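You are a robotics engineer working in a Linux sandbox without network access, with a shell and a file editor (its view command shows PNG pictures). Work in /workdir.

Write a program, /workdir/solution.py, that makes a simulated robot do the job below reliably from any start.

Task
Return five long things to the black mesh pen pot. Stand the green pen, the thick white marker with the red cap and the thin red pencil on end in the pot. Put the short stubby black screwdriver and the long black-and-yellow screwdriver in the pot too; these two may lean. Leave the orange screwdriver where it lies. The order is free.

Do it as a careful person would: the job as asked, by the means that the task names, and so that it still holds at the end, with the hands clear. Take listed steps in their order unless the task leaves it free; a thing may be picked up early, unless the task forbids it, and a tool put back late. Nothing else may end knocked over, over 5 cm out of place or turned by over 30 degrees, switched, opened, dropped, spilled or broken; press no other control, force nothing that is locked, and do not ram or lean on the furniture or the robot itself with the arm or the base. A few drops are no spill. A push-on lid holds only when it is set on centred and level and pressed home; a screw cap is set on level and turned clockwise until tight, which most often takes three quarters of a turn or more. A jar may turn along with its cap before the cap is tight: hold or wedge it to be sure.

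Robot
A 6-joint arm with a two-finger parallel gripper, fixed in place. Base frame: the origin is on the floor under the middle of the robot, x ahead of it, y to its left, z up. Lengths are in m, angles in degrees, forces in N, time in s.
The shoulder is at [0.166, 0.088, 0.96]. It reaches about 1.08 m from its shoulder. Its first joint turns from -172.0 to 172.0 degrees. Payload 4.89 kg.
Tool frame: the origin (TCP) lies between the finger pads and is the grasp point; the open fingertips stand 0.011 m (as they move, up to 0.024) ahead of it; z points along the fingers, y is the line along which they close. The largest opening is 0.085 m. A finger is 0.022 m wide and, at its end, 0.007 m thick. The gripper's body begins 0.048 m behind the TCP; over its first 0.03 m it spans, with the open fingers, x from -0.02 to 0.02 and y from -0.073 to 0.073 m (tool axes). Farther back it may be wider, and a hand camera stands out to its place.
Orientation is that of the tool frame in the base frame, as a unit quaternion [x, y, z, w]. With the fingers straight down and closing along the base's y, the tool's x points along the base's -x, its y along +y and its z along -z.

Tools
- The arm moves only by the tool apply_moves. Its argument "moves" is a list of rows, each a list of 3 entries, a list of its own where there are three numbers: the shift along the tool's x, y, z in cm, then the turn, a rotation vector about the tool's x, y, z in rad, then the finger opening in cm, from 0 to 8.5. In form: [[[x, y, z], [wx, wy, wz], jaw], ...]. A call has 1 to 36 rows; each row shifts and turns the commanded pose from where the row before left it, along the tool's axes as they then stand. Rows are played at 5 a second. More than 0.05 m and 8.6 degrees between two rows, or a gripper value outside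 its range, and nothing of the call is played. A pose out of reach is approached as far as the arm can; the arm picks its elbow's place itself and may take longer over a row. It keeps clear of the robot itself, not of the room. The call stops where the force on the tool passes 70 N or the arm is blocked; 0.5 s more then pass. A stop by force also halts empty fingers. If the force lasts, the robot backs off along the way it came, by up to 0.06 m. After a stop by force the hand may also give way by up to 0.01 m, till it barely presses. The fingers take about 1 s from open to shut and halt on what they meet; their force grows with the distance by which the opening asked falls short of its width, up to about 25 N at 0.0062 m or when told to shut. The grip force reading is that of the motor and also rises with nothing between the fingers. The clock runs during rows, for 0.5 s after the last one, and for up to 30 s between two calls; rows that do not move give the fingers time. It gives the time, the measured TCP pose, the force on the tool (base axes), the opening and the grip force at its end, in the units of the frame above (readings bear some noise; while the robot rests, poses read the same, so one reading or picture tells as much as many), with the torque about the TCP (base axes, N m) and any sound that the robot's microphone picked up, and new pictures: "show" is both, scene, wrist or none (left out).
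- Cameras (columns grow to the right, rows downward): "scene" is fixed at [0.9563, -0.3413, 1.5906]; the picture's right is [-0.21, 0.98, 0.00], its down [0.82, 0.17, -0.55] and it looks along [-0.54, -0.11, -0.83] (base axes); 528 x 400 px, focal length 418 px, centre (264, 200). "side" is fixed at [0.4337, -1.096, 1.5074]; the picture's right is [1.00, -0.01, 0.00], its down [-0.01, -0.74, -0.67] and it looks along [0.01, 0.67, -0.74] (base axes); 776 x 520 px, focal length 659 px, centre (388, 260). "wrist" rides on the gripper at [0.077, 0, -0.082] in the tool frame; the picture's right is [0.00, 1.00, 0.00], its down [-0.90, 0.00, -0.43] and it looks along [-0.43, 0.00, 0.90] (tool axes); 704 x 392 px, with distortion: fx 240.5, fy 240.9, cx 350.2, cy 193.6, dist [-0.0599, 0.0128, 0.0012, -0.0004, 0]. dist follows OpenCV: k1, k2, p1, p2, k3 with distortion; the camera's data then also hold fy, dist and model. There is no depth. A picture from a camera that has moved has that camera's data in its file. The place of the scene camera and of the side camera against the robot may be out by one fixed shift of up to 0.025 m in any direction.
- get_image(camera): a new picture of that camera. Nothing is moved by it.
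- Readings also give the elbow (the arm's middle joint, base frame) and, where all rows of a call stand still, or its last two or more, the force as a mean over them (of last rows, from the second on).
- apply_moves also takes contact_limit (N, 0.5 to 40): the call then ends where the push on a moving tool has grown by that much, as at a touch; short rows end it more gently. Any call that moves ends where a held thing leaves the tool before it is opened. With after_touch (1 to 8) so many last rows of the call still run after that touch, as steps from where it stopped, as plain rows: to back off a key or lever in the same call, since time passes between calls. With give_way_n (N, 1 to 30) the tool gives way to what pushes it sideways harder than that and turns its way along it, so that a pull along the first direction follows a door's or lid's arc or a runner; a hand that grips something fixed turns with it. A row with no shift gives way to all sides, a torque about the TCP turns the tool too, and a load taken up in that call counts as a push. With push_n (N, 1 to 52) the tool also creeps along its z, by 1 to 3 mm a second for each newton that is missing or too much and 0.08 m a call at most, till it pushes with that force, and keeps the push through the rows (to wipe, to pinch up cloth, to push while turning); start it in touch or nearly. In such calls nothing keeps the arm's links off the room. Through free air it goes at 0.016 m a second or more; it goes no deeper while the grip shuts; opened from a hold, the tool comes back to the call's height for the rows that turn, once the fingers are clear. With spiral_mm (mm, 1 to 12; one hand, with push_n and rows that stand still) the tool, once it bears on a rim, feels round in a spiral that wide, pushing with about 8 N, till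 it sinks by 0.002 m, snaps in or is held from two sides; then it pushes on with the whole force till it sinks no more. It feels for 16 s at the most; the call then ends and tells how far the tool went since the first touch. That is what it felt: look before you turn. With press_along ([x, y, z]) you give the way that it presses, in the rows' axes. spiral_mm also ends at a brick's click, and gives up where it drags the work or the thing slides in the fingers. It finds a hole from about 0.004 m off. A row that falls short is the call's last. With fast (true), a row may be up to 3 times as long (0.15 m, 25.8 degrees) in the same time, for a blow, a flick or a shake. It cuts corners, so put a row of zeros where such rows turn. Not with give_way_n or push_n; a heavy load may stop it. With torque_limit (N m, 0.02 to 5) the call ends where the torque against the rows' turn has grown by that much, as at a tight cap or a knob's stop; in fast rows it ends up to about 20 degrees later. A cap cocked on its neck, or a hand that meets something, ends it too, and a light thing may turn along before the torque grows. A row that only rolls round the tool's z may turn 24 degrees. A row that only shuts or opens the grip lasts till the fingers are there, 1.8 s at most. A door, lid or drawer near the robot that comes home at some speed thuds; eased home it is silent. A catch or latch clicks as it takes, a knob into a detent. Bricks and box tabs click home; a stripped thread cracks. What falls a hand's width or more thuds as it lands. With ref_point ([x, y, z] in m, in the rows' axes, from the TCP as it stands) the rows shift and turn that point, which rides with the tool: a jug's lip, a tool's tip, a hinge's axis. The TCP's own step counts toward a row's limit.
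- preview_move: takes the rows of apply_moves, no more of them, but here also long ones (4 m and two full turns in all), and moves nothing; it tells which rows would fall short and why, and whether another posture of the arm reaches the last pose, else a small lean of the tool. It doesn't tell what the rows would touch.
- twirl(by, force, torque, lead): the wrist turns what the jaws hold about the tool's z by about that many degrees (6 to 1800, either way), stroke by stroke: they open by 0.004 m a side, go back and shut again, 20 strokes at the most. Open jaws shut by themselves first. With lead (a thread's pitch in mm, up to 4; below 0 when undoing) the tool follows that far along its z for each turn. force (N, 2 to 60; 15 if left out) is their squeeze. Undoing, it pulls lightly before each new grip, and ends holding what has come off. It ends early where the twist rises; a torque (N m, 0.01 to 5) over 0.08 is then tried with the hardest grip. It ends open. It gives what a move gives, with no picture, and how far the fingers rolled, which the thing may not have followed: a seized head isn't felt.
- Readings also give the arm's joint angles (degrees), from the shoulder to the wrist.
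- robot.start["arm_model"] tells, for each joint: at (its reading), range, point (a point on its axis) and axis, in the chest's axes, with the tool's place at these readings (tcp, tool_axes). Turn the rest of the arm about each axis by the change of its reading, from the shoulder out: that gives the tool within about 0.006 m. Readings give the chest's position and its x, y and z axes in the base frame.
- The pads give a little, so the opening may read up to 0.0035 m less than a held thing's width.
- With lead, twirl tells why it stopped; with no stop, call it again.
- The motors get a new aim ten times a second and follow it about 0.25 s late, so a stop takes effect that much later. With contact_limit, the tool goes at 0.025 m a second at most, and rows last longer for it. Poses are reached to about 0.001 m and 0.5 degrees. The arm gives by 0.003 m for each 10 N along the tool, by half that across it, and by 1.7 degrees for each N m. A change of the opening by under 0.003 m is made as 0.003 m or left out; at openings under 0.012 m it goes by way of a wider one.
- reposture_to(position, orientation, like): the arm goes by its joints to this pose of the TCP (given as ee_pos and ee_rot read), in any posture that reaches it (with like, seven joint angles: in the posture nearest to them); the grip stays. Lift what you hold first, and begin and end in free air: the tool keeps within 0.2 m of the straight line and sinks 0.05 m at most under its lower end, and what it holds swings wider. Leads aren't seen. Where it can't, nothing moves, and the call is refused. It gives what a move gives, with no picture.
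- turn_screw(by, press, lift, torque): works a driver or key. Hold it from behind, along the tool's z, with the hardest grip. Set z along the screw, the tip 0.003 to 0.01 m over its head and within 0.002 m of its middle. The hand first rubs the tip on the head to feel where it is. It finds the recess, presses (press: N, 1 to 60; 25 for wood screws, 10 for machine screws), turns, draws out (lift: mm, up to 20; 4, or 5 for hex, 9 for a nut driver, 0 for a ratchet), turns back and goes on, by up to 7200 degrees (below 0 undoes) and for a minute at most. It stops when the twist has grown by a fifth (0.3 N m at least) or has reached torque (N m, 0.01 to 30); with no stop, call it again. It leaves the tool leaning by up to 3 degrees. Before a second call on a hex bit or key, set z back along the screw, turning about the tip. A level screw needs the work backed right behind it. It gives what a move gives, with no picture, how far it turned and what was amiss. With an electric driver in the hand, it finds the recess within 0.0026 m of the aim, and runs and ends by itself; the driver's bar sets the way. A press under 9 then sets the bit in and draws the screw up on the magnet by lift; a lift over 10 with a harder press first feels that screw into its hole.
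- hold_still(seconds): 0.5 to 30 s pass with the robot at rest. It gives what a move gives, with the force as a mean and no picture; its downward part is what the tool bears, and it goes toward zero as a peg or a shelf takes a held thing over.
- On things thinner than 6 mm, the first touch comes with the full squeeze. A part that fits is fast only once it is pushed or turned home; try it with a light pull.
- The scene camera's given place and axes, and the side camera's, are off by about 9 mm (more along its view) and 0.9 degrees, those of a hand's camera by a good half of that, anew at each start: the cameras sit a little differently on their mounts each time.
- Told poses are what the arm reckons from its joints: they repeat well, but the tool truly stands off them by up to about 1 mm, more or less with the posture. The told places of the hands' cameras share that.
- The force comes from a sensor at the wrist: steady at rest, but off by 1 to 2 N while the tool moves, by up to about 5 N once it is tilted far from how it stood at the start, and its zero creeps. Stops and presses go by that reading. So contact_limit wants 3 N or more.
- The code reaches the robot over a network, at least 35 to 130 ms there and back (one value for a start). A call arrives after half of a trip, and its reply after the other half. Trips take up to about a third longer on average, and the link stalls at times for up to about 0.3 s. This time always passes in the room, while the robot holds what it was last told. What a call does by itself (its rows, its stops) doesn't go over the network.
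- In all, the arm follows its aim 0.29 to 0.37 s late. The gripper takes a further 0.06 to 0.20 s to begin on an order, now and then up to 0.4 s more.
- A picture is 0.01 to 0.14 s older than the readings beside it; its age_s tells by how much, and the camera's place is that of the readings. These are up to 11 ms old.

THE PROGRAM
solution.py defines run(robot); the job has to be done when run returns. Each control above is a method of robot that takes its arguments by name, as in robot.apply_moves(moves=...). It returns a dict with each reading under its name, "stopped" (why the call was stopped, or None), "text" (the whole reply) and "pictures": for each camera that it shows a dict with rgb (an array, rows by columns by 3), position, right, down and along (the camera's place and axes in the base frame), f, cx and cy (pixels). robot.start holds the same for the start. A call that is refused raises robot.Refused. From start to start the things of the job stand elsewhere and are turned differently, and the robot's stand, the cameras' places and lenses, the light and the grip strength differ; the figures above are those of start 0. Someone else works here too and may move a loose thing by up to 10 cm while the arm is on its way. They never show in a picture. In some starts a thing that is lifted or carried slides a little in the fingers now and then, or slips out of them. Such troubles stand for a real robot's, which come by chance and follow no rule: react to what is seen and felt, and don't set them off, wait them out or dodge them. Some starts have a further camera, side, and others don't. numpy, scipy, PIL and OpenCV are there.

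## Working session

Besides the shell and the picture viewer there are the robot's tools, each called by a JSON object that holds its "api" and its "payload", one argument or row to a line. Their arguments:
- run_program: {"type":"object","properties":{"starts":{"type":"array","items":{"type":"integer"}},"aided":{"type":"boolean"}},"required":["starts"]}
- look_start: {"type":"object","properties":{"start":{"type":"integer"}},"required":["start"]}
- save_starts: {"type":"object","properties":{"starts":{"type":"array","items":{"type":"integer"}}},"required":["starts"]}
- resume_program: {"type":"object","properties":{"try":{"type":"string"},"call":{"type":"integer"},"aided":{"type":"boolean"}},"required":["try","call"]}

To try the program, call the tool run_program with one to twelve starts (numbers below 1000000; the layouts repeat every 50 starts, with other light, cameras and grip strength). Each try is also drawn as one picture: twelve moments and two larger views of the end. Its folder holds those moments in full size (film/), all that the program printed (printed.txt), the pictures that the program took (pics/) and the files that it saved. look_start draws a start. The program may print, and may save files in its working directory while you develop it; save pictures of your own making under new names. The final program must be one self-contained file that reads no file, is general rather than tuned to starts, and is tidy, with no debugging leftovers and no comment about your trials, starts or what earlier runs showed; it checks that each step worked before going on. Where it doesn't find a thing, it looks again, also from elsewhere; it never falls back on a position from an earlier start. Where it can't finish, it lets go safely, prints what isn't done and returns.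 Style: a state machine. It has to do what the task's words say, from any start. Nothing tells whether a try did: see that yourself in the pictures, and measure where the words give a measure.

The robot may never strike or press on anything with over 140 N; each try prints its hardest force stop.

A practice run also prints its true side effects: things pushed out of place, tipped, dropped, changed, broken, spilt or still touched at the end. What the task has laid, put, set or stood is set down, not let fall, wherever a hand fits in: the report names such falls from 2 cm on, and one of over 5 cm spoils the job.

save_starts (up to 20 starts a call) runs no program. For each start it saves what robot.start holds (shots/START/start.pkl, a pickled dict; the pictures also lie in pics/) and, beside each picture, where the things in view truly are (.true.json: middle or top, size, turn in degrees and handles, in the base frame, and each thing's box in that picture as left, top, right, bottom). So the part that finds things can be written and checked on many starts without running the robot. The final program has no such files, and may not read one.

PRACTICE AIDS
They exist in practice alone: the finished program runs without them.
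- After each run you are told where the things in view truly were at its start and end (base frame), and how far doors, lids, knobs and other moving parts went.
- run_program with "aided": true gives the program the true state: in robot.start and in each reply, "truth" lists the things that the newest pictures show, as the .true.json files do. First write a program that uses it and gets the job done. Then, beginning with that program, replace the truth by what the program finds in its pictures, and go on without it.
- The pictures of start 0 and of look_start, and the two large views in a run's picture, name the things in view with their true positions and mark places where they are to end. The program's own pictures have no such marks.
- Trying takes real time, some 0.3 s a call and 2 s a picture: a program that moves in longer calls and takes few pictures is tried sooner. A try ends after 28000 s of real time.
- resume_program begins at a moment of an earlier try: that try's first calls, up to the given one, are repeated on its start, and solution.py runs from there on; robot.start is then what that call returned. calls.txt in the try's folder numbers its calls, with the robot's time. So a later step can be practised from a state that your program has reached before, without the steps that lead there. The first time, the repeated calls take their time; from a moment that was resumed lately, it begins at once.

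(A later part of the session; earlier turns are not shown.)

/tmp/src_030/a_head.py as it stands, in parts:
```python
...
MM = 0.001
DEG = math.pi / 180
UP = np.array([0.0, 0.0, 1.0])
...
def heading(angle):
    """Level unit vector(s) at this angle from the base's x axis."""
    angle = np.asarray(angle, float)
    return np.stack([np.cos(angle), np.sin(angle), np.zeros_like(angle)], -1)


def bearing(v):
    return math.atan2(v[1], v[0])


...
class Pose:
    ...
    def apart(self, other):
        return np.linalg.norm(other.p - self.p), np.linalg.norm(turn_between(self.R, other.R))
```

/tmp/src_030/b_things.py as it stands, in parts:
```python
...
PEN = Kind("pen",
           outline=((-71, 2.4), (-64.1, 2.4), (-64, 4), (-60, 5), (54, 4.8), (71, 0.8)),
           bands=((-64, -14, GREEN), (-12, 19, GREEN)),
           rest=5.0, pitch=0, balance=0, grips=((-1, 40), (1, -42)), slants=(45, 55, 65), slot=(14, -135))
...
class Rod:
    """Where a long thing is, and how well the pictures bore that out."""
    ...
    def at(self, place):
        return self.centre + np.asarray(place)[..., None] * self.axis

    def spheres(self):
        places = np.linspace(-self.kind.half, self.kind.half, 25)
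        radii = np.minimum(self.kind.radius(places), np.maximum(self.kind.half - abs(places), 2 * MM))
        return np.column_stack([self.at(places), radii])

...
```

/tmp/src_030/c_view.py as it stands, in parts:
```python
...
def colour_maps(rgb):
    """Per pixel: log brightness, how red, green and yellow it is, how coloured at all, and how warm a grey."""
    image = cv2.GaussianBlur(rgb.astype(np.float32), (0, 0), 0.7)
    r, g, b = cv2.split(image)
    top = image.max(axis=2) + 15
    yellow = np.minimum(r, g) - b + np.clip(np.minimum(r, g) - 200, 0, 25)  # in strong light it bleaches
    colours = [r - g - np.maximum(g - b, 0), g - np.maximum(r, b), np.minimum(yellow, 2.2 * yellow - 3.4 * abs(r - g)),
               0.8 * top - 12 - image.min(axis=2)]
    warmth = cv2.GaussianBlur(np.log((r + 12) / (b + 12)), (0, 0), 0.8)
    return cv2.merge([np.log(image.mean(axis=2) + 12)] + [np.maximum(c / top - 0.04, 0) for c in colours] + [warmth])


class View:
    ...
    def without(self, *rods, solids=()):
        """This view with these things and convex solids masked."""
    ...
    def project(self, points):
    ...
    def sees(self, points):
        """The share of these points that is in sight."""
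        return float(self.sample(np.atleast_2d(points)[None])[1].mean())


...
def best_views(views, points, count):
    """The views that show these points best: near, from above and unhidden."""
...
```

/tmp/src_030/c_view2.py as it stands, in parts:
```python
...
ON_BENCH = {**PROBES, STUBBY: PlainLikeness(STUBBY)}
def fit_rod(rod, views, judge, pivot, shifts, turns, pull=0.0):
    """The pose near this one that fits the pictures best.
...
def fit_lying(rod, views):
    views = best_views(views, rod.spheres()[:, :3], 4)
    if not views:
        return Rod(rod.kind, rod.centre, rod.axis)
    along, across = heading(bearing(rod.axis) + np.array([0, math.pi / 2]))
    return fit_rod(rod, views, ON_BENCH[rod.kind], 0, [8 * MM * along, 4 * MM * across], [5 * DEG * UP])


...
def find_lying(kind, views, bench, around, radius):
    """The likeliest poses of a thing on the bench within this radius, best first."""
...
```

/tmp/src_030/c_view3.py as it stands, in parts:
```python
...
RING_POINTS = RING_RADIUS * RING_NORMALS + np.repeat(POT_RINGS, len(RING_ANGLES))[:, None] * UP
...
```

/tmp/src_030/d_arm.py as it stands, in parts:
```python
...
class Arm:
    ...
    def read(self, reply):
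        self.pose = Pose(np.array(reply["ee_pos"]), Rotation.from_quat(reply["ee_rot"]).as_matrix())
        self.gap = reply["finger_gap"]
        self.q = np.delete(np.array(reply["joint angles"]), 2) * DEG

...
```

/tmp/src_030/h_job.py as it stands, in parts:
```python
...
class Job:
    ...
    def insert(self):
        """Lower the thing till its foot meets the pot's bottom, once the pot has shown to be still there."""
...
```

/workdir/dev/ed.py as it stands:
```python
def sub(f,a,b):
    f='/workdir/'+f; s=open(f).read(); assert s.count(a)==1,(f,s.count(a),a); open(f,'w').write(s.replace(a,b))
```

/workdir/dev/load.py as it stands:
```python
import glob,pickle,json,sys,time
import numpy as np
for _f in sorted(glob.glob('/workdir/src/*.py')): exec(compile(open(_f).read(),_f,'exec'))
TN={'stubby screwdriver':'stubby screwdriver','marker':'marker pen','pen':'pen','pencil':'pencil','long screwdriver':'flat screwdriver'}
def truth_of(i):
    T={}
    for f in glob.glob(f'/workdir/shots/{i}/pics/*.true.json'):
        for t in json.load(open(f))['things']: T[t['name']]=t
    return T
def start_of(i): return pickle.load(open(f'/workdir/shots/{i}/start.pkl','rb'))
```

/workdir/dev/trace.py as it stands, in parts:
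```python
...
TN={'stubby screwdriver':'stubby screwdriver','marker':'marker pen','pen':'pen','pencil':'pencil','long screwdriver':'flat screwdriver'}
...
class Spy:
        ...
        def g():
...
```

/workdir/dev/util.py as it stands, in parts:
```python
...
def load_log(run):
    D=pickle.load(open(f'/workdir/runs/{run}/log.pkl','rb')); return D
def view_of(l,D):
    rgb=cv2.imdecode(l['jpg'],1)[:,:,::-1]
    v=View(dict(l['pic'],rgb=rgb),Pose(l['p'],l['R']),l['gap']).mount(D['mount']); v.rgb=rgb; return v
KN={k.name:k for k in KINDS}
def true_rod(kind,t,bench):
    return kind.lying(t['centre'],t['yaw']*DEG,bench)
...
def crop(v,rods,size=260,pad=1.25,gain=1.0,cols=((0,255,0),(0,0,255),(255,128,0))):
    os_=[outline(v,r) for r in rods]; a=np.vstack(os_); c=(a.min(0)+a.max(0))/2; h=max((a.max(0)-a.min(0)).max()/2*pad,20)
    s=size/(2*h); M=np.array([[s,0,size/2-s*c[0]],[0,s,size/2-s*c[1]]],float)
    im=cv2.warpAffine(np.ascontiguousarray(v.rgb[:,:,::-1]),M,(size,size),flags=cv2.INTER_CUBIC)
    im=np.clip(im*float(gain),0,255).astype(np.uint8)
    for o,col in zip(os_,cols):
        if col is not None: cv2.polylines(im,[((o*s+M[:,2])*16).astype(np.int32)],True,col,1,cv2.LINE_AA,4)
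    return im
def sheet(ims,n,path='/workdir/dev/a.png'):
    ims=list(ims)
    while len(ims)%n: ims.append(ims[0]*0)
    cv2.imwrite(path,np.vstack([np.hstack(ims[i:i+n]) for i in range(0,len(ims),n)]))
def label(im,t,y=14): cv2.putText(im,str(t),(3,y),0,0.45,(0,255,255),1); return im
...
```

{"api": "run_program", "payload": {
  "starts": [104,107,108,109,110,111,112,113,114,115,116,117],
  "aided": true
}}

```text
start 104: the program ran to its end; ended at 386 s after 189 calls; force stops 0; side effects: none; picture: runs/030_start104/film.png
truly, at the start (base frame, m): pen middle [0.719, -0.309, 0.755], turned 180.0 degrees; pen pot middle [0.373, -0.706, 0.799], turned 39.0 degrees; marker pen middle [0.686, -0.418, 0.759], turned 139.0 degrees; pencil middle [0.485, -0.342, 0.754], turned -25.0 degrees; stubby screwdriver middle [0.566, -0.453, 0.766], turned 104.0 degrees; flat screwdriver middle [0.3, -0.585, 0.765], turned -180.0 degrees; parts scale tare button middle [0.085, -0.634, 0.769], slid to -0.0 (shut 0.0, open 0.002); nut middle [-0.048, -0.648, 0.768], turned -180.0 degrees; steel parts dish middle [-0.07, -0.66, 0.771], turned 180.0 degrees; nut middle [-0.074, -0.68, 0.768], turned -155.0 degrees; nut middle [-0.092, -0.644, 0.768], turned -130.0 degrees; parts scale middle [0.14, -0.72, 0.759], turned 180.0 degrees; sponge middle [-0.085, -0.8, 0.766]
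truly, at the end (base frame, m): pen middle [0.361, -0.684, 0.824], turned 120.0 degrees; pen pot middle [0.376, -0.708, 0.799], turned 39.0 degrees; marker pen middle [0.356, -0.71, 0.821], turned -142.0 degrees; pencil middle [0.4, -0.688, 0.839], turned 34.0 degrees; stubby screwdriver middle [0.385, -0.719, 0.801], turned 121.0 degrees; flat screwdriver middle [0.376, -0.669, 0.857], turned -100.0 degrees; parts scale middle [0.14, -0.72, 0.759], turned 180.0 degrees; parts scale tare button middle [0.085, -0.634, 0.769], slid to -0.0 (shut 0.0, open 0.002); pliers middle [0.201, -0.902, 0.758], turned 168.0 degrees; cross screwdriver middle [0.338, -0.935, 0.765], turned -94.0 degrees; empty tape core middle [0.2, -1.0, 0.759], turned 180.0 degrees; insulating tape middle [0.265, -1.015, 0.759], turned 180.0 degrees; blue backup stick middle [0.587, -0.775, 0.754], turned -70.0 degrees; red power slider middle [0.45, -0.99, 0.783], slid to 0.011 (shut 0.0, open 0.011); orange rescue stick middle [0.577, -0.822, 0.754], turned -105.0 degrees; nut middle [-0.048, -0.648, 0.768], turned -180.0 degrees
truly, parts that move: parts scale tare button slides from 0 (shut) to 2 (open) mm: -0 at the start, -0 to -0 on the way, -0 at the end; right Ctrl key slides from 0 (shut) to 2 (open) mm: -0 at the start, -0 to -0 on the way, -0 at the end; Alt Gr key slides from 0 (shut) to 2 (open) mm: -0 at the start, -0 to -0 on the way, -0 at the end; right Shift key slides from 0 (shut) to 2 (open) mm: -0 at the start, -0 to -0 on the way, -0 at the end; Slash key slides from 0 (shut) to 2 (open) mm: -0 at the start, -0 to -0 on the way, -0 at the end; full stop key slides from 0 (shut) to 2 (open) mm: -0 at the start, -0 to -0 on the way, -0 at the end; Comma key slides from 0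 (shut) to 2 (open) mm: -0 at the start, -0 to -0 on the way, -0 at the end; space bar slides from 0 (shut) to 2 (open) mm: -0 at the start, -0 to -0 on the way, -0 at the end

start 107: the program ran to its end; ended at 511 s after 286 calls; force stops 0; side effects: none; picture: runs/030_start107/film.png
truly, at the start (base frame, m): pen middle [0.569, -0.431, 0.755], turned -93.0 degrees; pen pot middle [0.39, -0.812, 0.799], turned -67.0 degrees; marker pen middle [0.432, -0.431, 0.759], turned -15.0 degrees; pencil middle [0.364, -0.529, 0.754], turned 159.0 degrees; stubby screwdriver middle [0.177, -0.568, 0.766], turned -23.0 degrees; flat screwdriver middle [0.278, -0.708, 0.765], turned 82.0 degrees; nut middle [-0.124, -0.73, 0.768], turned -155.0 degrees; nut middle [-0.098, -0.698, 0.768], turned 180.0 degrees; steel parts dish middle [-0.12, -0.71, 0.771], turned 180.0 degrees; nut middle [-0.142, -0.694, 0.768], turned -130.0 degrees; sponge middle [-0.135, -0.85, 0.766]; parts scale tare button middle [0.035, -0.684, 0.769], slid to -0.0 (shut 0.0, open 0.002); mug middle [-0.22, -0.95, 0.797], turned 150.0 degrees; parts scale middle [0.09, -0.77, 0.759], turned 180.0 degrees; lid middle [-0.22, -1.09, 0.96], turned 180.0 degrees; water bottle middle [-0.22, -1.09, 0.856], turned 180.0 degrees
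truly, at the end (base frame, m): pen middle [0.368, -0.799, 0.824], turned 139.0 degrees; pen pot middle [0.392, -0.814, 0.799], turned -69.0 degrees; marker pen middle [0.376, -0.823, 0.821], turned -161.0 degrees; pencil middle [0.411, -0.79, 0.839], turned 65.0 degrees; stubby screwdriver middle [0.4, -0.827, 0.801], turned 119.0 degrees; flat screwdriver middle [0.373, -0.779, 0.857], turned -63.0 degrees; cross screwdriver middle [0.288, -0.985, 0.765], turned -94.0 degrees; pliers middle [0.15, -0.952, 0.758], turned 168.0 degrees; parts scale middle [0.09, -0.77, 0.759], turned 180.0 degrees; red power slider middle [0.4, -1.04, 0.783], slid to 0.011 (shut 0.0, open 0.011); white data plug at the switch middle [0.465, -0.976, 0.765], turned 180.0 degrees; orange rescue stick middle [0.527, -0.872, 0.754], turned -105.0 degrees; blue backup stick middle [0.537, -0.825, 0.754], turned -70.0 degrees; network switch middle [0.45, -1.023, 0.765], turned 180.0 degrees; insulating tape middle [0.215, -1.065, 0.759], turned 180.0 degrees; parts scale tare button middle [0.035, -0.684, 0.769], slid to -0.0 (shut 0.0, open 0.002)
truly, parts that move: parts scale tare button slides from 0 (shut) to 2 (open) mm: -0 at the start, -0 to -0 on the way, -0 at the end; down arrow key slides from 0 (shut) to 2 (open) mm: -0 at the start, -0 to -0 on the way, -0 at the end; left arrow key slides from 0 (shut) to 2 (open) mm: -0 at the start, -0 to -0 on the way, -0 at the end; right Shift key slides from 0 (shut) to 2 (open) mm: -0 at the start, -0 to -0 on the way, -0 at the end; right Ctrl key slides from 0 (shut) to 2 (open) mm: -0 at the start, -0 to -0 on the way, -0 at the end; Enter key slides from 0 (shut) to 2 (open) mm: -0 at the start, -0 to -0 on the way, -0 at the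 end; right arrow key slides from 0 (shut) to 2 (open) mm: -0 at the start, -0 to -0 on the way, -0 at the end; up arrow key slides from 0 (shut) to 2 (open) mm: -0 at the start, -0 to -0 on the way, -0 at the end
take: stopped in row 5: the held thing left the tool; the commanded pose is now the measured one
take: stopped in row 5: the held thing left the tool; the commanded pose is now the measured one
carry: stopped in row 13: the held thing left the tool; the commanded pose is now the measured one
carry: stopped in row 15: the held thing left the tool; the commanded pose is now the measured one
take: stopped in row 8: the held thing left the tool; the commanded pose is now the measured one

start 108: the program ran to its end; ended at 428 s after 224 calls; force stops 0; side effects: none; picture: runs/030_start108/film.png
truly, at the start (base frame, m): pen middle [0.697, -0.464, 0.755], turned 164.0 degrees; pen pot middle [0.383, -0.779, 0.799], turned 113.0 degrees; marker pen middle [0.492, -0.497, 0.759], turned -32.0 degrees; pencil middle [0.586, -0.38, 0.754], turned -80.0 degrees; stubby screwdriver middle [0.132, -0.48, 0.766], turned 145.0 degrees; flat screwdriver middle [0.329, -0.606, 0.765], turned -109.0 degrees
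truly, at the end (base frame, m): pen middle [0.366, -0.768, 0.824], turned 136.0 degrees; pen pot middle [0.387, -0.783, 0.799], turned 111.0 degrees; marker pen middle [0.366, -0.792, 0.821], turned -70.0 degrees; pencil middle [0.407, -0.758, 0.839], turned 63.0 degrees; stubby screwdriver middle [0.395, -0.797, 0.801], turned 115.0 degrees; flat screwdriver middle [0.371, -0.746, 0.857], turned -71.0 degrees; cross screwdriver middle [0.288, -0.935, 0.765], turned -94.0 degrees; pliers middle [0.151, -0.902, 0.758], turned 168.0 degrees; parts scale middle [0.09, -0.72, 0.759], turned 180.0 degrees; red power slider middle [0.4, -0.99, 0.783], slid to 0.011 (shut 0.0, open 0.011); white data plug at the switch middle [0.465, -0.926, 0.765], turned -180.0 degrees; orange rescue stick middle [0.527, -0.822, 0.754], turned -105.0 degrees; blue backup stick middle [0.537, -0.775, 0.754], turned -70.0 degrees; network switch middle [0.45, -0.973, 0.765], turned -180.0 degrees; insulating tape middle [0.215, -1.015, 0.759], turned 180.0 degrees; spare drive middle [0.6, -0.788, 0.751], turned -156.0 degrees
truly, parts that move: right Ctrl key slides from 0 (shut) to 2 (open) mm: -0 at the start, -0 to -0 on the way, -0 at the end; Alt Gr key slides from 0 (shut) to 2 (open) mm: -0 at the start, -0 to -0 on the way, -0 at the end; right Shift key slides from 0 (shut) to 2 (open) mm: -0 at the start, -0 to -0 on the way, -0 at the end; Slash key slides from 0 (shut) to 2 (open) mm: -0 at the start, -0 to -0 on the way, -0 at the end; full stop key slides from 0 (shut) to 2 (open) mm: -0 at the start, -0 to -0 on the way, -0 at the end; Comma key slides from 0 (shut) to 2 (open) mm: -0 at the start, -0 to -0 on the way, -0 at the end; M key slides from 0 (shut) to 2 (open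) mm: -0 at the start, -0 to -0 on the way, -0 at the end; down arrow key slides from 0 (shut) to 2 (open) mm: -0 at the start, -0 to -0 on the way, -0 at the end
lay: stopped in row 10: the held thing left the tool; the commanded pose is now the measured one
take: stopped in row 8: the held thing left the tool; the commanded pose is now the measured one

start 109: the program ran to its end; ended at 364 s after 184 calls; force stops 0; side effects: none; picture: runs/030_start109/film.png
truly, at the start (base frame, m): pen middle [0.388, 0.862, 0.755], turned 37.0 degrees; pen pot middle [0.661, 0.477, 0.799], turned -29.0 degrees; marker pen middle [0.412, 0.653, 0.759], turned -104.0 degrees; pencil middle [0.292, 0.461, 0.754], turned 1.0 degrees; stubby screwdriver middle [0.646, 0.606, 0.766], turned 162.0 degrees; flat screwdriver middle [0.605, 0.363, 0.765], turned -5.0 degrees
truly, at the end (base frame, m): pen middle [0.649, 0.455, 0.824], turned 43.0 degrees; pen pot middle [0.662, 0.479, 0.799], turned -29.0 degrees; marker pen middle [0.677, 0.463, 0.821], turned 33.0 degrees; pencil middle [0.634, 0.493, 0.839], turned 159.0 degrees; stubby screwdriver middle [0.672, 0.491, 0.801], turned -134.0 degrees; flat screwdriver middle [0.625, 0.467, 0.858], turned 15.0 degrees; parts scale middle [0.67, 0.19, 0.759], turned -90.0 degrees; cross screwdriver middle [0.885, 0.388, 0.765], turned -4.0 degrees; pliers middle [0.852, 0.251, 0.758], turned -102.0 degrees; parts scale tare button middle [0.584, 0.135, 0.769], slid to -0.0 (shut 0.0, open 0.002); blue backup stick middle [0.725, 0.637, 0.754], turned 20.0 degrees; orange rescue stick middle [0.772, 0.627, 0.754], turned -15.0 degrees; red power slider middle [0.94, 0.5, 0.783], slid to 0.011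 (shut 0.0, open 0.011); white data plug at the switch middle [0.876, 0.565, 0.765], turned -90.0 degrees; network switch middle [0.923, 0.55, 0.765], turned -90.0 degrees; memory card middle [0.628, 0.698, 0.751], turned -50.0 degrees
truly, parts that move: left arrow key slides from 0 (shut) to 2 (open) mm: -0 at the start, -0 to -0 on the way, -0 at the end; down arrow key slides from 0 (shut) to 2 (open) mm: -0 at the start, -0 to -0 on the way, -0 at the end; right Ctrl key slides from 0 (shut) to 2 (open) mm: -0 at the start, -0 to -0 on the way, -0 at the end; Alt Gr key slides from 0 (shut) to 2 (open) mm: -0 at the start, -0 to -0 on the way, -0 at the end; right arrow key slides from 0 (shut) to 2 (open) mm: -0 at the start, -0 to -0 on the way, -0 at the end; up arrow key slides from 0 (shut) to 2 (open) mm: -0 at the start, -0 to -0 on the way, -0 at the end; space bar slides from 0 (shut) to 2 (open) mm: -0 at the start, -0 to -0 on the way, -0 at the end; parts scale tare button slides from 0 (shut) to 2 (open) mm: -0 at the start, -0 to -0 on the way, -0 at the end
take: stopped in row 6: the held thing left the tool; the commanded pose is now the measured one

start 110: the program ran to its end; ended at 334 s after 171 calls; force stops 0; side effects: none; picture: runs/030_start110/film.png
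truly, at the start (base frame, m): pen middle [0.33, 0.794, 0.755], turned -67.0 degrees; pen pot middle [0.78, 0.486, 0.799], turned -39.0 degrees; marker pen middle [0.266, 0.663, 0.759], turned -35.0 degrees; pencil middle [0.569, 0.566, 0.754], turned 113.0 degrees; stubby screwdriver middle [0.434, 0.486, 0.766], turned 12.0 degrees; flat screwdriver middle [0.535, 0.35, 0.765], turned -90.0 degrees
truly, at the end (base frame, m): pen middle [0.766, 0.465, 0.823], turned -141.0 degrees; pen pot middle [0.781, 0.488, 0.799], turned -38.0 degrees; marker pen middle [0.795, 0.47, 0.821], turned 30.0 degrees; pencil middle [0.755, 0.503, 0.839], turned 157.0 degrees; stubby screwdriver middle [0.793, 0.498, 0.801], turned -138.0 degrees; flat screwdriver middle [0.743, 0.48, 0.859], turned 2.0 degrees; blue backup stick middle [0.725, 0.637, 0.754], turned 20.0 degrees; orange rescue stick middle [0.772, 0.627, 0.754], turned -15.0 degrees; white data plug at the switch middle [0.876, 0.565, 0.765], turned -90.0 degrees; cross screwdriver middle [0.885, 0.388, 0.765], turned -4.0 degrees; red power slider middle [0.94, 0.5, 0.783], slid to 0.011 (shut 0.0, open 0.011); spare drive middle [0.738, 0.7, 0.751], turned -66.0 degrees; memory card middle [0.678, 0.704, 0.751], turned -108.0 degrees; network switch middle [0.923, 0.55, 0.765], turned -90.0 degrees; brass spacer middle [0.797, 0.693, 0.753], turned 15.0 degrees; brass spacer middle [0.825, 0.678, 0.753], turned -28.0 degrees
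truly, parts that move: left arrow key slides from 0 (shut) to 2 (open) mm: -0 at the start, -0 to -0 on the way, -0 at the end; down arrow key slides from 0 (shut) to 2 (open) mm: -0 at the start, -0 to -0 on the way, -0 at the end; right Ctrl key slides from 0 (shut) to 2 (open) mm: -0 at the start, -0 to -0 on the way, -0 at the end; Alt Gr key slides from 0 (shut) to 2 (open) mm: -0 at the start, -0 to -0 on the way, -0 at the end; right arrow key slides from 0 (shut) to 2 (open) mm: -0 at the start, -0 to -0 on the way, -0 at the end; space bar slides from 0 (shut) to 2 (open) mm: -0 at the start, -0 to -0 on the way, -0 at the end; full stop key slides from 0 (shut) to 2 (open) mm: -0 at the start, -0 to -0 on the way, -0 at the end; up arrow key slides from 0 (shut) to 2 (open) mm: -0 at the start, -0 to -0 on the way, -0 at the end

start 111: the program ran to its end; ended at 486 s after 227 calls; force stops 0; side effects: none; picture: runs/030_start111/film.png
truly, at the start (base frame, m): pen middle [0.726, -0.361, 0.755], turned -21.0 degrees; pen pot middle [0.425, -0.751, 0.799], turned 96.0 degrees; marker pen middle [0.496, -0.77, 0.759], turned 92.0 degrees; pencil middle [0.64, -0.469, 0.754], turned 32.0 degrees; stubby screwdriver middle [0.403, -0.349, 0.766], turned 143.0 degrees; flat screwdriver middle [0.269, -0.633, 0.765], turned 95.0 degrees
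truly, at the end (base frame, m): pen middle [0.408, -0.732, 0.825], turned -52.0 degrees; pen pot middle [0.427, -0.752, 0.799], turned 96.0 degrees; marker pen middle [0.404, -0.757, 0.822], turned -50.0 degrees; pencil middle [0.439, -0.724, 0.839], turned -99.0 degrees; stubby screwdriver middle [0.434, -0.767, 0.801], turned 125.0 degrees; flat screwdriver middle [0.42, -0.714, 0.857], turned -93.0 degrees; blue backup stick middle [0.587, -0.775, 0.754], turned -70.0 degrees; orange rescue stick middle [0.577, -0.822, 0.754], turned -105.0 degrees; memory card middle [0.648, -0.678, 0.751], turned -140.0 degrees; memory card middle [0.654, -0.728, 0.751], turned 162.0 degrees; spare drive middle [0.65, -0.788, 0.751], turned -156.0 degrees; white data plug at the switch middle [0.515, -0.926, 0.765], turned -180.0 degrees; brass spacer middle [0.643, -0.847, 0.753], turned -75.0 degrees; cross screwdriver middle [0.338, -0.935, 0.765], turned -94.0 degrees; brass spacer middle [0.665, -0.832, 0.753], turned -20.0 degrees; brass spacer middle [0.628, -0.875, 0.753], turned -118.0 degrees
truly, parts that move: left arrow key slides from 0 (shut) to 2 (open) mm: -0 at the start, -0 to -0 on the way, -0 at the end; right Shift key slides from 0 (shut) to 2 (open) mm: -0 at the start, -0 to -0 on the way, -0 at the end; Alt Gr key slides from 0 (shut) to 2 (open) mm: -0 at the start, -0 to -0 on the way, -0 at the end; Enter key slides from 0 (shut) to 2 (open) mm: -0 at the start, -0 to -0 on the way, -0 at the end; right arrow key slides from 0 (shut) to 2 (open) mm: -0 at the start, -0 to -0 on the way, -0 at the end; down arrow key slides from 0 (shut) to 2 (open) mm: -0 at the start, -0 to -0 on the way, -0 at the end; up arrow key slides from 0 (shut) to 2 (open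) mm: -0 at the start, -0 to -0 on the way, -0 at the end; right Ctrl key slides from 0 (shut) to 2 (open) mm: -0 at the start, -0 to -0 on the way, -0 at the end

start 112: the program ran to its end; ended at 593 s after 306 calls; force stops 0; side effects: none; picture: runs/030_start112/film.png
truly, at the start (base frame, m): pen middle [0.717, -0.295, 0.755], turned -9.0 degrees; pen pot middle [0.451, -0.735, 0.799], turned 178.0 degrees; marker pen middle [0.775, -0.484, 0.759], turned 1.0 degrees; pencil middle [0.591, -0.41, 0.754], turned -46.0 degrees; stubby screwdriver middle [0.377, -0.483, 0.766], turned -179.0 degrees; flat screwdriver middle [0.25, -0.585, 0.765], turned -180.0 degrees; parts scale tare button middle [0.035, -0.634, 0.769], slid to -0.0 (shut 0.0, open 0.002); parts scale middle [0.09, -0.72, 0.759], turned 180.0 degrees
truly, at the end (base frame, m): pen middle [0.532, -0.772, 0.763], turned 107.0 degrees; pen pot middle [0.453, -0.736, 0.799], turned 177.0 degrees; marker pen middle [0.433, -0.744, 0.822], turned -74.0 degrees; pencil middle [0.466, -0.709, 0.839], turned 73.0 degrees; stubby screwdriver middle [0.462, -0.749, 0.801], turned 121.0 degrees; flat screwdriver middle [0.436, -0.701, 0.852], turned -62.0 degrees; memory card middle [0.598, -0.678, 0.751], turned -140.0 degrees; memory card middle [0.604, -0.728, 0.751], turned 162.0 degrees; spare drive middle [0.6, -0.788, 0.751], turned -156.0 degrees; blue backup stick middle [0.538, -0.775, 0.754], turned -69.0 degrees; brass spacer middle [0.615, -0.832, 0.753], turned -20.0 degrees; brass spacer middle [0.593, -0.847, 0.753], turned -75.0 degrees; right arrow key middle [0.84, -0.743, 0.762], slid to -0.0 (shut 0.0, open 0.002); brass spacer middle [0.612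, -0.862, 0.753], turned -160.0 degrees; orange rescue stick middle [0.527, -0.823, 0.754], turned -108.0 degrees; down arrow key middle [0.856, -0.732, 0.762], slid to -0.0 (shut 0.0, open 0.002)
truly, parts that move: parts scale tare button slides from 0 (shut) to 2 (open) mm: -0 at the start, -0 to -0 on the way, -0 at the end; Alt Gr key slides from 0 (shut) to 2 (open) mm: -0 at the start, -0 to -0 on the way, -0 at the end; right Ctrl key slides from 0 (shut) to 2 (open) mm: -0 at the start, -0 to -0 on the way, -0 at the end; space bar slides from 0 (shut) to 2 (open) mm: -0 at the start, -0 to -0 on the way, -0 at the end; Comma key slides from 0 (shut) to 2 (open) mm: -0 at the start, -0 to -0 on the way, -0 at the end; full stop key slides from 0 (shut) to 2 (open) mm: -0 at the start, -0 to -0 on the way, -0 at the end; M key slides from 0 (shut) to 2 (open) mm: -0 at the start, -0 to -0 on the way, -0 at the end; Slash key slides from 0 (shut) to 2 (open) mm: -0 at the start, -0 to -0 on the way, -0 at the end
carry: stopped in row 22: the held thing left the tool; the commanded pose is now the measured one
Not sure: the pen went into the pot, but shows neither there nor on the bench.

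start 113: the program ran to its end; ended at 557 s after 273 calls; force stops 0; side effects: none; picture: runs/030_start113/film.png
truly, at the start (base frame, m): pen middle [0.608, -0.471, 0.755], turned 44.0 degrees; pen pot middle [0.294, -0.763, 0.799], turned -12.0 degrees; marker pen middle [0.781, -0.496, 0.759], turned 142.0 degrees; pencil middle [0.339, -0.476, 0.754], turned 178.0 degrees; stubby screwdriver middle [0.46, -0.405, 0.766], turned 103.0 degrees; flat screwdriver middle [0.422, -0.779, 0.765], turned 91.0 degrees
truly, at the end (base frame, m): pen middle [0.283, -0.747, 0.822], turned 121.0 degrees; pen pot middle [0.295, -0.764, 0.799], turned -13.0 degrees; marker pen middle [0.276, -0.77, 0.821], turned -78.0 degrees; pencil middle [0.316, -0.741, 0.839], turned 65.0 degrees; stubby screwdriver middle [0.304, -0.777, 0.801], turned 114.0 degrees; flat screwdriver middle [0.29, -0.726, 0.857], turned -86.0 degrees; cross screwdriver middle [0.338, -0.985, 0.765], turned -94.0 degrees; parts scale middle [0.14, -0.77, 0.759], turned 180.0 degrees; blue backup stick middle [0.587, -0.825, 0.754], turned -70.0 degrees; orange rescue stick middle [0.577, -0.872, 0.754], turned -105.0 degrees; pliers middle [0.201, -0.952, 0.758], turned 168.0 degrees; white data plug at the switch middle [0.515, -0.976, 0.765], turned -180.0 degrees; red power slider middle [0.45, -1.04, 0.783], slid to 0.011 (shut 0.0, open 0.011); parts scale tare button middle [0.085, -0.684, 0.769], slid to -0.0 (shut 0.0, open 0.002); memory card middle [0.648, -0.728, 0.751], turned -140.0 degrees; memory card middle [0.654, -0.778, 0.751], turned 162.0 degrees
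truly, parts that move: space bar slides from 0 (shut) to 2 (open) mm: -0 at the start, -0 to -0 on the way, -0 at the end; Alt key slides from 0 (shut) to 2 (open) mm: -0 at the start, -0 to -0 on the way, -0 at the end; right arrow key slides from 0 (shut) to 2 (open) mm: -0 at the start, -0 to -0 on the way, -0 at the end; down arrow key slides from 0 (shut) to 2 (open) mm: -0 at the start, -0 to -0 on the way, -0 at the end; left arrow key slides from 0 (shut) to 2 (open) mm: -0 at the start, -0 to -0 on the way, -0 at the end; up arrow key slides from 0 (shut) to 2 (open) mm: -0 at the start, -0 to -0 on the way, -0 at the end; right Ctrl key slides from 0 (shut) to 2 (open) mm: -0 at the start, -0 to -0 on the way, -0 at the end; right Shift key slides from 0 (shut) to 2 (open) mm: -0 at the start, -0 to -0 on the way, -0 at the end
take: stopped in row 5: the held thing left the tool; the commanded pose is now the measured one
carry: stopped in row 4: the held thing left the tool; the commanded pose is now the measured one
carry: stopped in row 10: the held thing left the tool; the commanded pose is now the measured one

start 114: the program ran to its end; ended at 370 s after 183 calls; force stops 0; side effects: none; picture: runs/030_start114/film.png
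truly, at the start (base frame, m): pen middle [0.404, 0.791, 0.755], turned -34.0 degrees; pen pot middle [0.703, 0.34, 0.799], turned 1.0 degrees; marker pen middle [0.338, 0.617, 0.759], turned -102.0 degrees; pencil middle [0.435, 0.445, 0.754], turned 124.0 degrees; stubby screwdriver middle [0.307, 0.334, 0.766], turned -139.0 degrees; flat screwdriver middle [0.535, 0.3, 0.765], turned -90.0 degrees
truly, at the end (base frame, m): pen middle [0.68, 0.323, 0.825], turned -142.0 degrees; pen pot middle [0.703, 0.34, 0.799], turned 1.0 degrees; marker pen middle [0.704, 0.316, 0.821], turned 24.0 degrees; pencil middle [0.678, 0.358, 0.839], turned 142.0 degrees; stubby screwdriver middle [0.715, 0.349, 0.801], turned -145.0 degrees; flat screwdriver middle [0.664, 0.333, 0.858], turned -5.0 degrees; parts scale middle [0.67, 0.14, 0.759], turned -90.0 degrees; pliers middle [0.852, 0.201, 0.758], turned -102.0 degrees; cross screwdriver middle [0.885, 0.338, 0.765], turned -4.0 degrees; empty tape core middle [0.95, 0.2, 0.759], turned -90.0 degrees; insulating tape middle [0.965, 0.265, 0.759], turned -90.0 degrees; red power slider middle [0.94, 0.45, 0.783], slid to 0.011 (shut 0.0, open 0.011); bolt middle [1.105, 0.257, 1.008], turned -87.0 degrees; bolt middle [1.101, 0.333, 1.008], turned -95.0 degrees; hex key middle [1.097, 0.102, 1.05], turned -87.0 degrees; nut middle [0.63, -0.074, 0.768], turned -65.0 degrees
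truly, parts that move: Alt Gr key slides from 0 (shut) to 2 (open) mm: -0 at the start, -0 to -0 on the way, -0 at the end; space bar slides from 0 (shut) to 2 (open) mm: -0 at the start, -0 to -0 on the way, -0 at the end; right Shift key slides from 0 (shut) to 2 (open) mm: -0 at the start, -0 to -0 on the way, -0 at the end; Alt key slides from 0 (shut) to 2 (open) mm: -0 at the start, -0 to -0 on the way, -0 at the end; Enter key slides from 0 (shut) to 2 (open) mm: -0 at the start, -0 to -0 on the way, -0 at the end; Menu key slides from 0 (shut) to 2 (open) mm: -0 at the start, -0 to -0 on the way, -0 at the end; X key slides from 0 (shut) to 2 (open) mm: -0 at the start, -0 to -0 on the way, -0 at the end; left arrow key slides from 0 (shut) to 2 (open) mm: -0 at the start, -0 to -0 on the way, -0 at the end

start 115: the program ran to its end; ended at 348 s after 183 calls; force stops 0; side effects: none; picture: runs/030_start115/film.png
truly, at the start (base frame, m): pen middle [0.441, 0.879, 0.755], turned 107.0 degrees; pen pot middle [0.667, 0.249, 0.799], turned 72.0 degrees; marker pen middle [0.459, 0.647, 0.759], turned 99.0 degrees; pencil middle [0.4, 0.373, 0.754], turned 84.0 degrees; stubby screwdriver middle [0.398, 0.151, 0.766], turned 169.0 degrees; flat screwdriver middle [0.535, 0.25, 0.765], turned -90.0 degrees
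truly, at the end (base frame, m): pen middle [0.648, 0.23, 0.824], turned 54.0 degrees; pen pot middle [0.668, 0.249, 0.799], turned 72.0 degrees; marker pen middle [0.676, 0.229, 0.821], turned 19.0 degrees; pencil middle [0.644, 0.27, 0.839], turned 135.0 degrees; stubby screwdriver middle [0.68, 0.258, 0.801], turned -150.0 degrees; flat screwdriver middle [0.629, 0.247, 0.858], turned -9.0 degrees; parts scale middle [0.67, 0.09, 0.759], turned -90.0 degrees; parts scale tare button middle [0.584, 0.035, 0.769], slid to -0.0 (shut 0.0, open 0.002); pliers middle [0.852, 0.151, 0.758], turned -102.0 degrees; nut middle [0.598, -0.098, 0.768], turned -90.0 degrees; cross screwdriver middle [0.885, 0.288, 0.765], turned -4.0 degrees; nut middle [0.63, -0.124, 0.768], turned -65.0 degrees; steel parts dish middle [0.61, -0.12, 0.771], turned -90.0 degrees; nut middle [0.594, -0.142, 0.768], turned -40.0 degrees; empty tape core middle [0.95, 0.15, 0.759], turned -90.0 degrees; sponge middle [0.75, -0.135, 0.766]
truly, parts that move: Alt Gr key slides from 0 (shut) to 2 (open) mm: -0 at the start, -0 to -0 on the way, -0 at the end; left arrow key slides from 0 (shut) to 2 (open) mm: -0 at the start, -0 to -0 on the way, -0 at the end; right Ctrl key slides from 0 (shut) to 2 (open) mm: -0 at the start, -0 to -0 on the way, -0 at the end; space bar slides from 0 (shut) to 2 (open) mm: -0 at the start, -0 to -0 on the way, -0 at the end; down arrow key slides from 0 (shut) to 2 (open) mm: -0 at the start, -0 to -0 on the way, -0 at the end; right arrow key slides from 0 (shut) to 2 (open) mm: -0 at the start, -0 to -0 on the way, -0 at the end; up arrow key slides from 0 (shut) to 2 (open) mm: -0 at the start, -0 to -0 on the way, -0 at the end; M key slides from 0 (shut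) to 2 (open) mm: -0 at the start, -0 to -0 on the way, -0 at the end

start 116: the program ran to its end; ended at 443 s after 223 calls; force stops 0; side effects: none; picture: runs/030_start116/film.png
truly, at the start (base frame, m): pen middle [0.706, -0.362, 0.755], turned -157.0 degrees; pen pot middle [0.272, -0.719, 0.799], turned 99.0 degrees; marker pen middle [0.735, -0.46, 0.759], turned -144.0 degrees; pencil middle [0.465, -0.479, 0.754], turned 9.0 degrees; stubby screwdriver middle [0.512, -0.384, 0.766], turned 85.0 degrees; flat screwdriver middle [0.345, -0.634, 0.765], turned 1.0 degrees
truly, at the end (base frame, m): pen middle [0.259, -0.699, 0.824], turned 126.0 degrees; pen pot middle [0.274, -0.721, 0.799], turned 100.0 degrees; marker pen middle [0.255, -0.728, 0.821], turned -76.0 degrees; pencil middle [0.299, -0.702, 0.839], turned 40.0 degrees; stubby screwdriver middle [0.283, -0.734, 0.801], turned 120.0 degrees; flat screwdriver middle [0.284, -0.684, 0.859], turned -83.0 degrees; parts scale middle [0.09, -0.72, 0.759], turned 180.0 degrees; parts scale tare button middle [0.035, -0.634, 0.769], slid to -0.0 (shut 0.0, open 0.002); pliers middle [0.151, -0.902, 0.758], turned 168.0 degrees; cross screwdriver middle [0.288, -0.935, 0.765], turned -94.0 degrees; nut middle [-0.098, -0.648, 0.768], turned -180.0 degrees; steel parts dish middle [-0.12, -0.66, 0.771], turned 180.0 degrees; empty tape core middle [0.15, -1.0, 0.759], turned 180.0 degrees; insulating tape middle [0.215, -1.015, 0.759], turned 180.0 degrees; nut middle [-0.142, -0.644, 0.768], turned -130.0 degrees; sponge middle [-0.135, -0.8, 0.766]
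truly, parts that move: space bar slides from 0 (shut) to 2 (open) mm: -0 at the start, -0 to -0 on the way, -0 at the end; Alt key slides from 0 (shut) to 2 (open) mm: -0 at the start, -0 to -0 on the way, -0 at the end; Menu key slides from 0 (shut) to 2 (open) mm: -0 at the start, -0 to -0 on the way, -0 at the end; Alt Gr key slides from 0 (shut) to 2 (open) mm: -0 at the start, -0 to -0 on the way, -0 at the end; FN key slides from 0 (shut) to 2 (open) mm: -0 at the start, -0 to -0 on the way, -0 at the end; V key slides from 0 (shut) to 2 (open) mm: -0 at the start, -0 to -0 on the way, -0 at the end; right Ctrl key slides from 0 (shut) to 2 (open) mm: -0 at the start, -0 to -0 on the way, -0 at the end; B key slides from 0 (shut) to 2 (open) mm: -0 at the start, -0 to -0 on the way, -0 at the end
take: the fingers missed the pencil
lay: stopped in row 5: the held thing left the tool; the commanded pose is now the measured one
take: stopped in row 8: the held thing left the tool; the commanded pose is now the measured one

start 117: the program ran to its end; ended at 351 s after 185 calls; force stops 0; side effects: none; picture: runs/030_start117/film.png
truly, at the start (base frame, m): pen middle [0.68, -0.512, 0.755], turned 131.0 degrees; pen pot middle [0.281, -0.801, 0.799], turned 42.0 degrees; marker pen middle [0.524, -0.52, 0.759], turned -140.0 degrees; pencil middle [0.373, -0.379, 0.754], turned 136.0 degrees; stubby screwdriver middle [0.328, -0.552, 0.766], turned -44.0 degrees; flat screwdriver middle [0.467, -0.655, 0.765], turned -171.0 degrees
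truly, at the end (base frame, m): pen middle [0.271, -0.781, 0.824], turned 127.0 degrees; pen pot middle [0.283, -0.804, 0.799], turned 42.0 degrees; marker pen middle [0.266, -0.813, 0.821], turned -78.0 degrees; pencil middle [0.307, -0.782, 0.839], turned -123.0 degrees; stubby screwdriver middle [0.292, -0.817, 0.801], turned 110.0 degrees; flat screwdriver middle [0.286, -0.766, 0.859], turned -107.0 degrees; parts scale middle [0.09, -0.77, 0.759], turned 180.0 degrees; parts scale tare button middle [0.035, -0.684, 0.769], slid to -0.0 (shut 0.0, open 0.002); pliers middle [0.15, -0.952, 0.758], turned 168.0 degrees; cross screwdriver middle [0.288, -0.985, 0.765], turned -94.0 degrees; empty tape core middle [0.15, -1.05, 0.759], turned 180.0 degrees; insulating tape middle [0.215, -1.065, 0.759], turned 180.0 degrees; red power slider middle [0.4, -1.04, 0.783], slid to 0.011 (shut 0.0, open 0.011); steel parts dish middle [-0.12, -0.71, 0.771], turned 180.0 degrees; bolt middle [0.207, -1.205, 1.008], turned -177.0 degrees; sponge middle [-0.135, -0.85, 0.766]
truly, parts that move: Alt Gr key slides from 0 (shut) to 2 (open) mm: -0 at the start, -0 to -0 on the way, -0 at the end; left arrow key slides from 0 (shut) to 2 (open) mm: -0 at the start, -0 to -0 on the way, -0 at the end; right Ctrl key slides from 0 (shut) to 2 (open) mm: -0 at the start, -0 to -0 on the way, -0 at the end; space bar slides from 0 (shut) to 2 (open) mm: -0 at the start, -0 to -0 on the way, -0 at the end; down arrow key slides from 0 (shut) to 2 (open) mm: -0 at the start, -0 to -0 on the way, -0 at the end; right arrow key slides from 0 (shut) to 2 (open) mm: -0 at the start, -0 to -0 on the way, -0 at the end; up arrow key slides from 0 (shut) to 2 (open) mm: -0 at the start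, -0 to -0 on the way, -0 at the end; Comma key slides from 0 (shut) to 2 (open) mm: -0 at the start, -0 to -0 on the way, -0 at the end
lay: stopped in row 3: the held thing left the tool; the commanded pose is now the measured one
```

```bash
cd /workdir && sed -n '/TROUBLE/,$p' runs/030_start112/trace.txt | grep -i "TROUBLE\| pen " | cut -c1-150 | head -30; cat > dev/t_thing.py <<'E'
exec(open('/workdir/dev/util.py').read())
D=load_log(sys.argv[1]); kind=KN[sys.argv[2]]; lo,hi=int(sys.argv[3]),int(sys.argv[4]); ims=[]
for l in D['log']:
    t=l['truth'].get(TN[kind.name])
    if lo<=l['n']<=hi and t:
        v=view_of(l,D); r=true_rod(kind,t,D['bench'])
        if v.sees(r.spheres()[:,:3])>0.7 and len(ims)<6:
            f=fit_lying(r,[v]); ims.append(label(crop(v,[r,f],330,1.6,1.2,(None,(0,0,255))),'%d %.2f'%(l['n'],f.score))); last=t
print(last); sheet(ims,3)
E
python3 dev/t_thing.py 030_start112 pen 120 200
```

```text
 108   226 carry    TROUBLE pen Trouble('stopped in row 22: the held thing left the tool; the commanded pose is now the measured one') gap 0.0 at [ 0.
 122   249 verify     pen 0.03 lean 30 az 124 err -43 -69 33 yaw 127 true 84
 128   259 search   locate pen NO [0.24, 0.22, 0.22]
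 142   286 search   locate pen NO [0.26, 0.24, 0.24]
 160   322 search   locate pen NO [0.31, 0.31, 0.29]
 195   384 verify     pen 0.03 lean 32 az 123 err -43 -68 32 yaw 126 true 84
 201   395 search   locate pen NO [0.26, 0.2, 0.18]
 215   422 search   locate pen NO [0.27, 0.26, 0.26]
 233   457 search   locate pen NO [0.32, 0.31, 0.31]
 268   522 verify     pen 0.07 lean 12 az -176 err -77 -45 -72 yaw -173 true 84
 274   534 search   locate pen NO [0.21, 0.18]
 288   560 search   locate pen NO [0.29, 0.27]
 306   593 search   locate pen NO [0.33, 0.31, 0.3]
{'name': 'pen', 'centre': [0.532, -0.772, 0.763], 'size': [0.142, 0.012, 0.01], 'yaw': 107.0, 'tilt': 36, 'foot_top_z': [0.755, 0.77]}
```

View /workdir/dev/a.png

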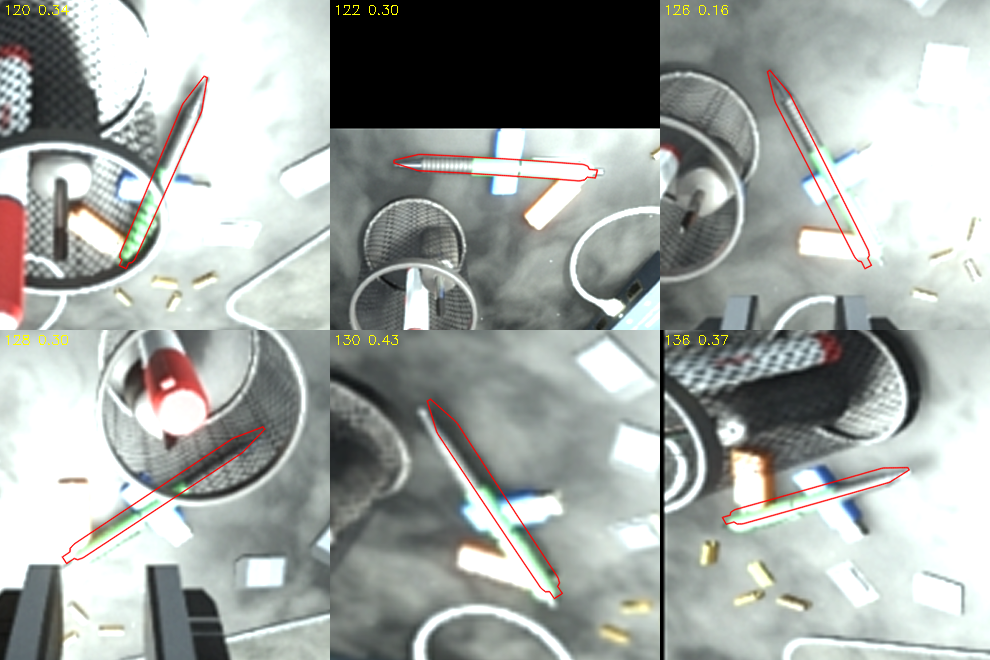

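```bash
cd /workdir && cat > dev/t_112.py <<'E'
exec(open('/workdir/dev/util.py').read())
D=load_log('030_start112'); kind=PEN
def loose(rod,views):
    views=best_views(views,rod.spheres()[:,:3],4)
    along,across=heading(bearing(rod.axis)+np.array([0,math.pi/2]))
    return fit_rod(rod,views,ON_BENCH[rod.kind],0,[8*MM*along,4*MM*across,5*MM*UP],[5*DEG*UP,4*DEG*across])
for lo,hi in((123,128),(129,142),(143,160),(196,201),(202,215)):
    L=[l for l in D['log'] if lo<=l['n']<=hi]; V=[view_of(l,D) for l in L]; t=[l['truth']['pen'] for l in L if 'pen' in l['truth']][0]
    r=true_rod(kind,t,D['bench']); P=[KN[k] for k in L[0]['potted']]
    V=[v.without(solids=[L[0]['pot']+RING_POINTS]) for v in V]
    f=fit_lying(r,V); g=loose(Rod(kind,f.centre+4*MM*UP,f.axis),V)
    c=find_lying(kind,V,D['bench'],r.centre,0.5)
    print(lo,'level %.2f loose %.2f dz %.0f pitch %.0f'%(f.score,g.score,(g.centre[2]-t['centre'][2])*1000,math.asin(g.axis[2])/DEG),[(round(x.score,2),round(x.apart(r)*1000)) for x in c[:4]])
    for v in best_views(V,r.spheres()[:,:3],3):
        px=v.project(g.at(np.array([-50,-35,-20,0,12])*MM)).round().astype(int); px=np.clip(px,0,[703,391])
        print('    d %.2f'%np.linalg.norm(v.camera.p-r.centre),'mean %.0f'%v.rgb.mean(),[tuple(int(a) for a in v.rgb[y,x]) for x,y in px])
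E
python3 dev/t_112.py
```

```text
123 level 0.27 loose 0.24 dz -5 pitch -2 [(0.24, 4), (0.22, 190), (0.22, 190), (0.2, 20)]
    d 0.34 mean 91 [(225, 253, 244), (219, 254, 237), (217, 254, 237), (212, 255, 235), (201, 254, 222)]
    d 0.36 mean 90 [(166, 201, 147), (149, 202, 143), (98, 154, 106), (171, 213, 191), (52, 78, 57)]
129 level 0.26 loose 0.27 dz -9 pitch -3 [(0.26, 5), (0.24, 7), (0.24, 192)]
    d 0.41 mean 99 [(215, 255, 228), (218, 255, 232), (207, 253, 225), (205, 252, 231), (201, 254, 217)]
    d 0.41 mean 86 [(198, 234, 193), (153, 195, 148), (119, 166, 128), (165, 217, 186), (140, 151, 150)]
    d 0.55 mean 92 [(175, 226, 184), (159, 210, 168), (88, 141, 112), (107, 168, 177), (66, 108, 76)]
143 level 0.31 loose 0.33 dz -3 pitch -1 [(0.31, 3), (0.31, 3), (0.29, 192), (0.29, 192)]
    d 0.36 mean 102 [(162, 222, 170), (149, 204, 158), (151, 210, 165), (137, 208, 199), (96, 163, 110)]
    d 0.50 mean 91 [(67, 98, 69), (80, 111, 82), (80, 128, 99), (112, 166, 176), (28, 54, 35)]
    d 0.34 mean 94 [(243, 255, 250), (236, 255, 248), (241, 255, 253), (219, 255, 235), (195, 255, 212)]
196 level 0.26 loose 0.24 dz 1 pitch 6 [(0.26, 3), (0.2, 21), (0.18, 190)]
    d 0.34 mean 92 [(229, 255, 246), (208, 250, 224), (212, 252, 233), (218, 255, 242), (214, 255, 236)]
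    d 0.36 mean 82 [(142, 169, 118), (115, 167, 115), (156, 216, 168), (206, 244, 226), (87, 121, 94)]
202 level 0.25 loose 0.29 dz -3 pitch 6 [(0.26, 190), (0.25, 191), (0.25, 6), (0.25, 6)]
    d 0.42 mean 96 [(224, 255, 241), (225, 255, 242), (199, 243, 216), (220, 255, 244), (214, 255, 235)]
    d 0.55 mean 79 [(132, 179, 140), (112, 154, 118), (90, 138, 105), (137, 201, 167), (146, 200, 161)]
    d 0.41 mean 85 [(170, 184, 136), (142, 194, 141), (172, 214, 173), (183, 253, 199), (235, 255, 253)]
```

```bash
cd /workdir && python3 - <<'E'
import sys; sys.path.insert(0,'dev')
from ed import sub
sub('src/c_view.py','''    yellow = np.minimum(r, g) - b + np.clip(np.minimum(r, g) - 200, 0, 25)  # in strong light it bleaches
    colours = [r - g - np.maximum(g - b, 0), g - np.maximum(r, b), np.minimum(yellow, 2.2 * yellow - 3.4 * abs(r - g)),
''','''    green = (g - np.maximum(r, b)) * np.clip(1 + (g - 230) / 16, 1, 2.5)  # in strong light these two bleach
    yellow = np.minimum(r, g) - b + np.clip(np.minimum(r, g) - 200, 0, 25)
    colours = [r - g - np.maximum(g - b, 0), green, np.minimum(yellow, 2.2 * yellow - 3.4 * abs(r - g)),
''')
E
python3 dev/t_112.py | grep level; cat dev/t_false.py
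```

```text
123 level 0.40 loose 0.43 dz -5 pitch 0 [(0.4, 3), (0.36, 191), (0.36, 191)]
129 level 0.35 loose 0.41 dz -4 pitch 2 [(0.36, 5), (0.35, 6), (0.34, 194), (0.33, 193)]
143 level 0.36 loose 0.38 dz -2 pitch 2 [(0.36, 13), (0.33, 191), (0.32, 191)]
196 level 0.40 loose 0.47 dz -1 pitch 3 [(0.4, 4), (0.35, 191), (0.35, 191), (0.26, 171)]
202 level 0.31 loose 0.38 dz -1 pitch 4 [(0.32, 194), (0.31, 6), (0.27, 6)]
exec(open('/workdir/dev/util.py').read())
import collections
R=collections.defaultdict(list); pats=sys.argv[1:]
for run,D in all_logs(pats):
    L=D['log']; bench=D['bench']; groups=[]; 
    for st,g in itertools.groupby(L,key=lambda l:(l['state'],l['kind'])):
        g=list(g)
        if st[0]=='survey': groups.append(g)
        elif st[0]=='search' and len(g)>=9 and len(groups)<3: groups.append(g[-9:])
    for g in groups:
        vs=[view_of(l,D) for l in g]; T={}
        for l in g: T.update(l['truth'])
        if 'pen pot' not in T: continue
        pot=np.append(T['pen pot']['centre'][:2],bench); rods=[Rod(KN[k],*v) for k,v in g[-1]['potted'].items()]
        ms=[v.without(*rods,solids=[pot+RING_POINTS]) for v in vs]; c=np.array([.5,-.55,bench])
        for k in KINDS:
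            t=T.get(TN[k.name])
            for name,views in(('plain',vs),('masked',ms)):
                F=[r for r in find_lying(k,views,bench,c,.55) if np.hypot(*(r.centre-pot)[:2])>.04]
                true=[r for r in F if t and math.dist(r.centre[:2],t['centre'][:2])<.02 and t['centre'][2]<.78]
                others=[true_rod(o,T[TN[o.name]],bench) for o in KINDS if TN[o.name] in T and T[TN[o.name]]['centre'][2]<.78]
                false=[r for r in F if not any(r.overlap(o)>.3 for o in others)]
                if t and t['centre'][2]<.78 and t['centre'][2]>.7: R[k.name,name,'true'].append(max([r.score for r in true],default=0))
                R[k.name,name,'false'].append(max([r.score for r in false],default=0))
pickle.dump(dict(R),open('/tmp/false_%s.pkl'%pats[0],'wb'))
```

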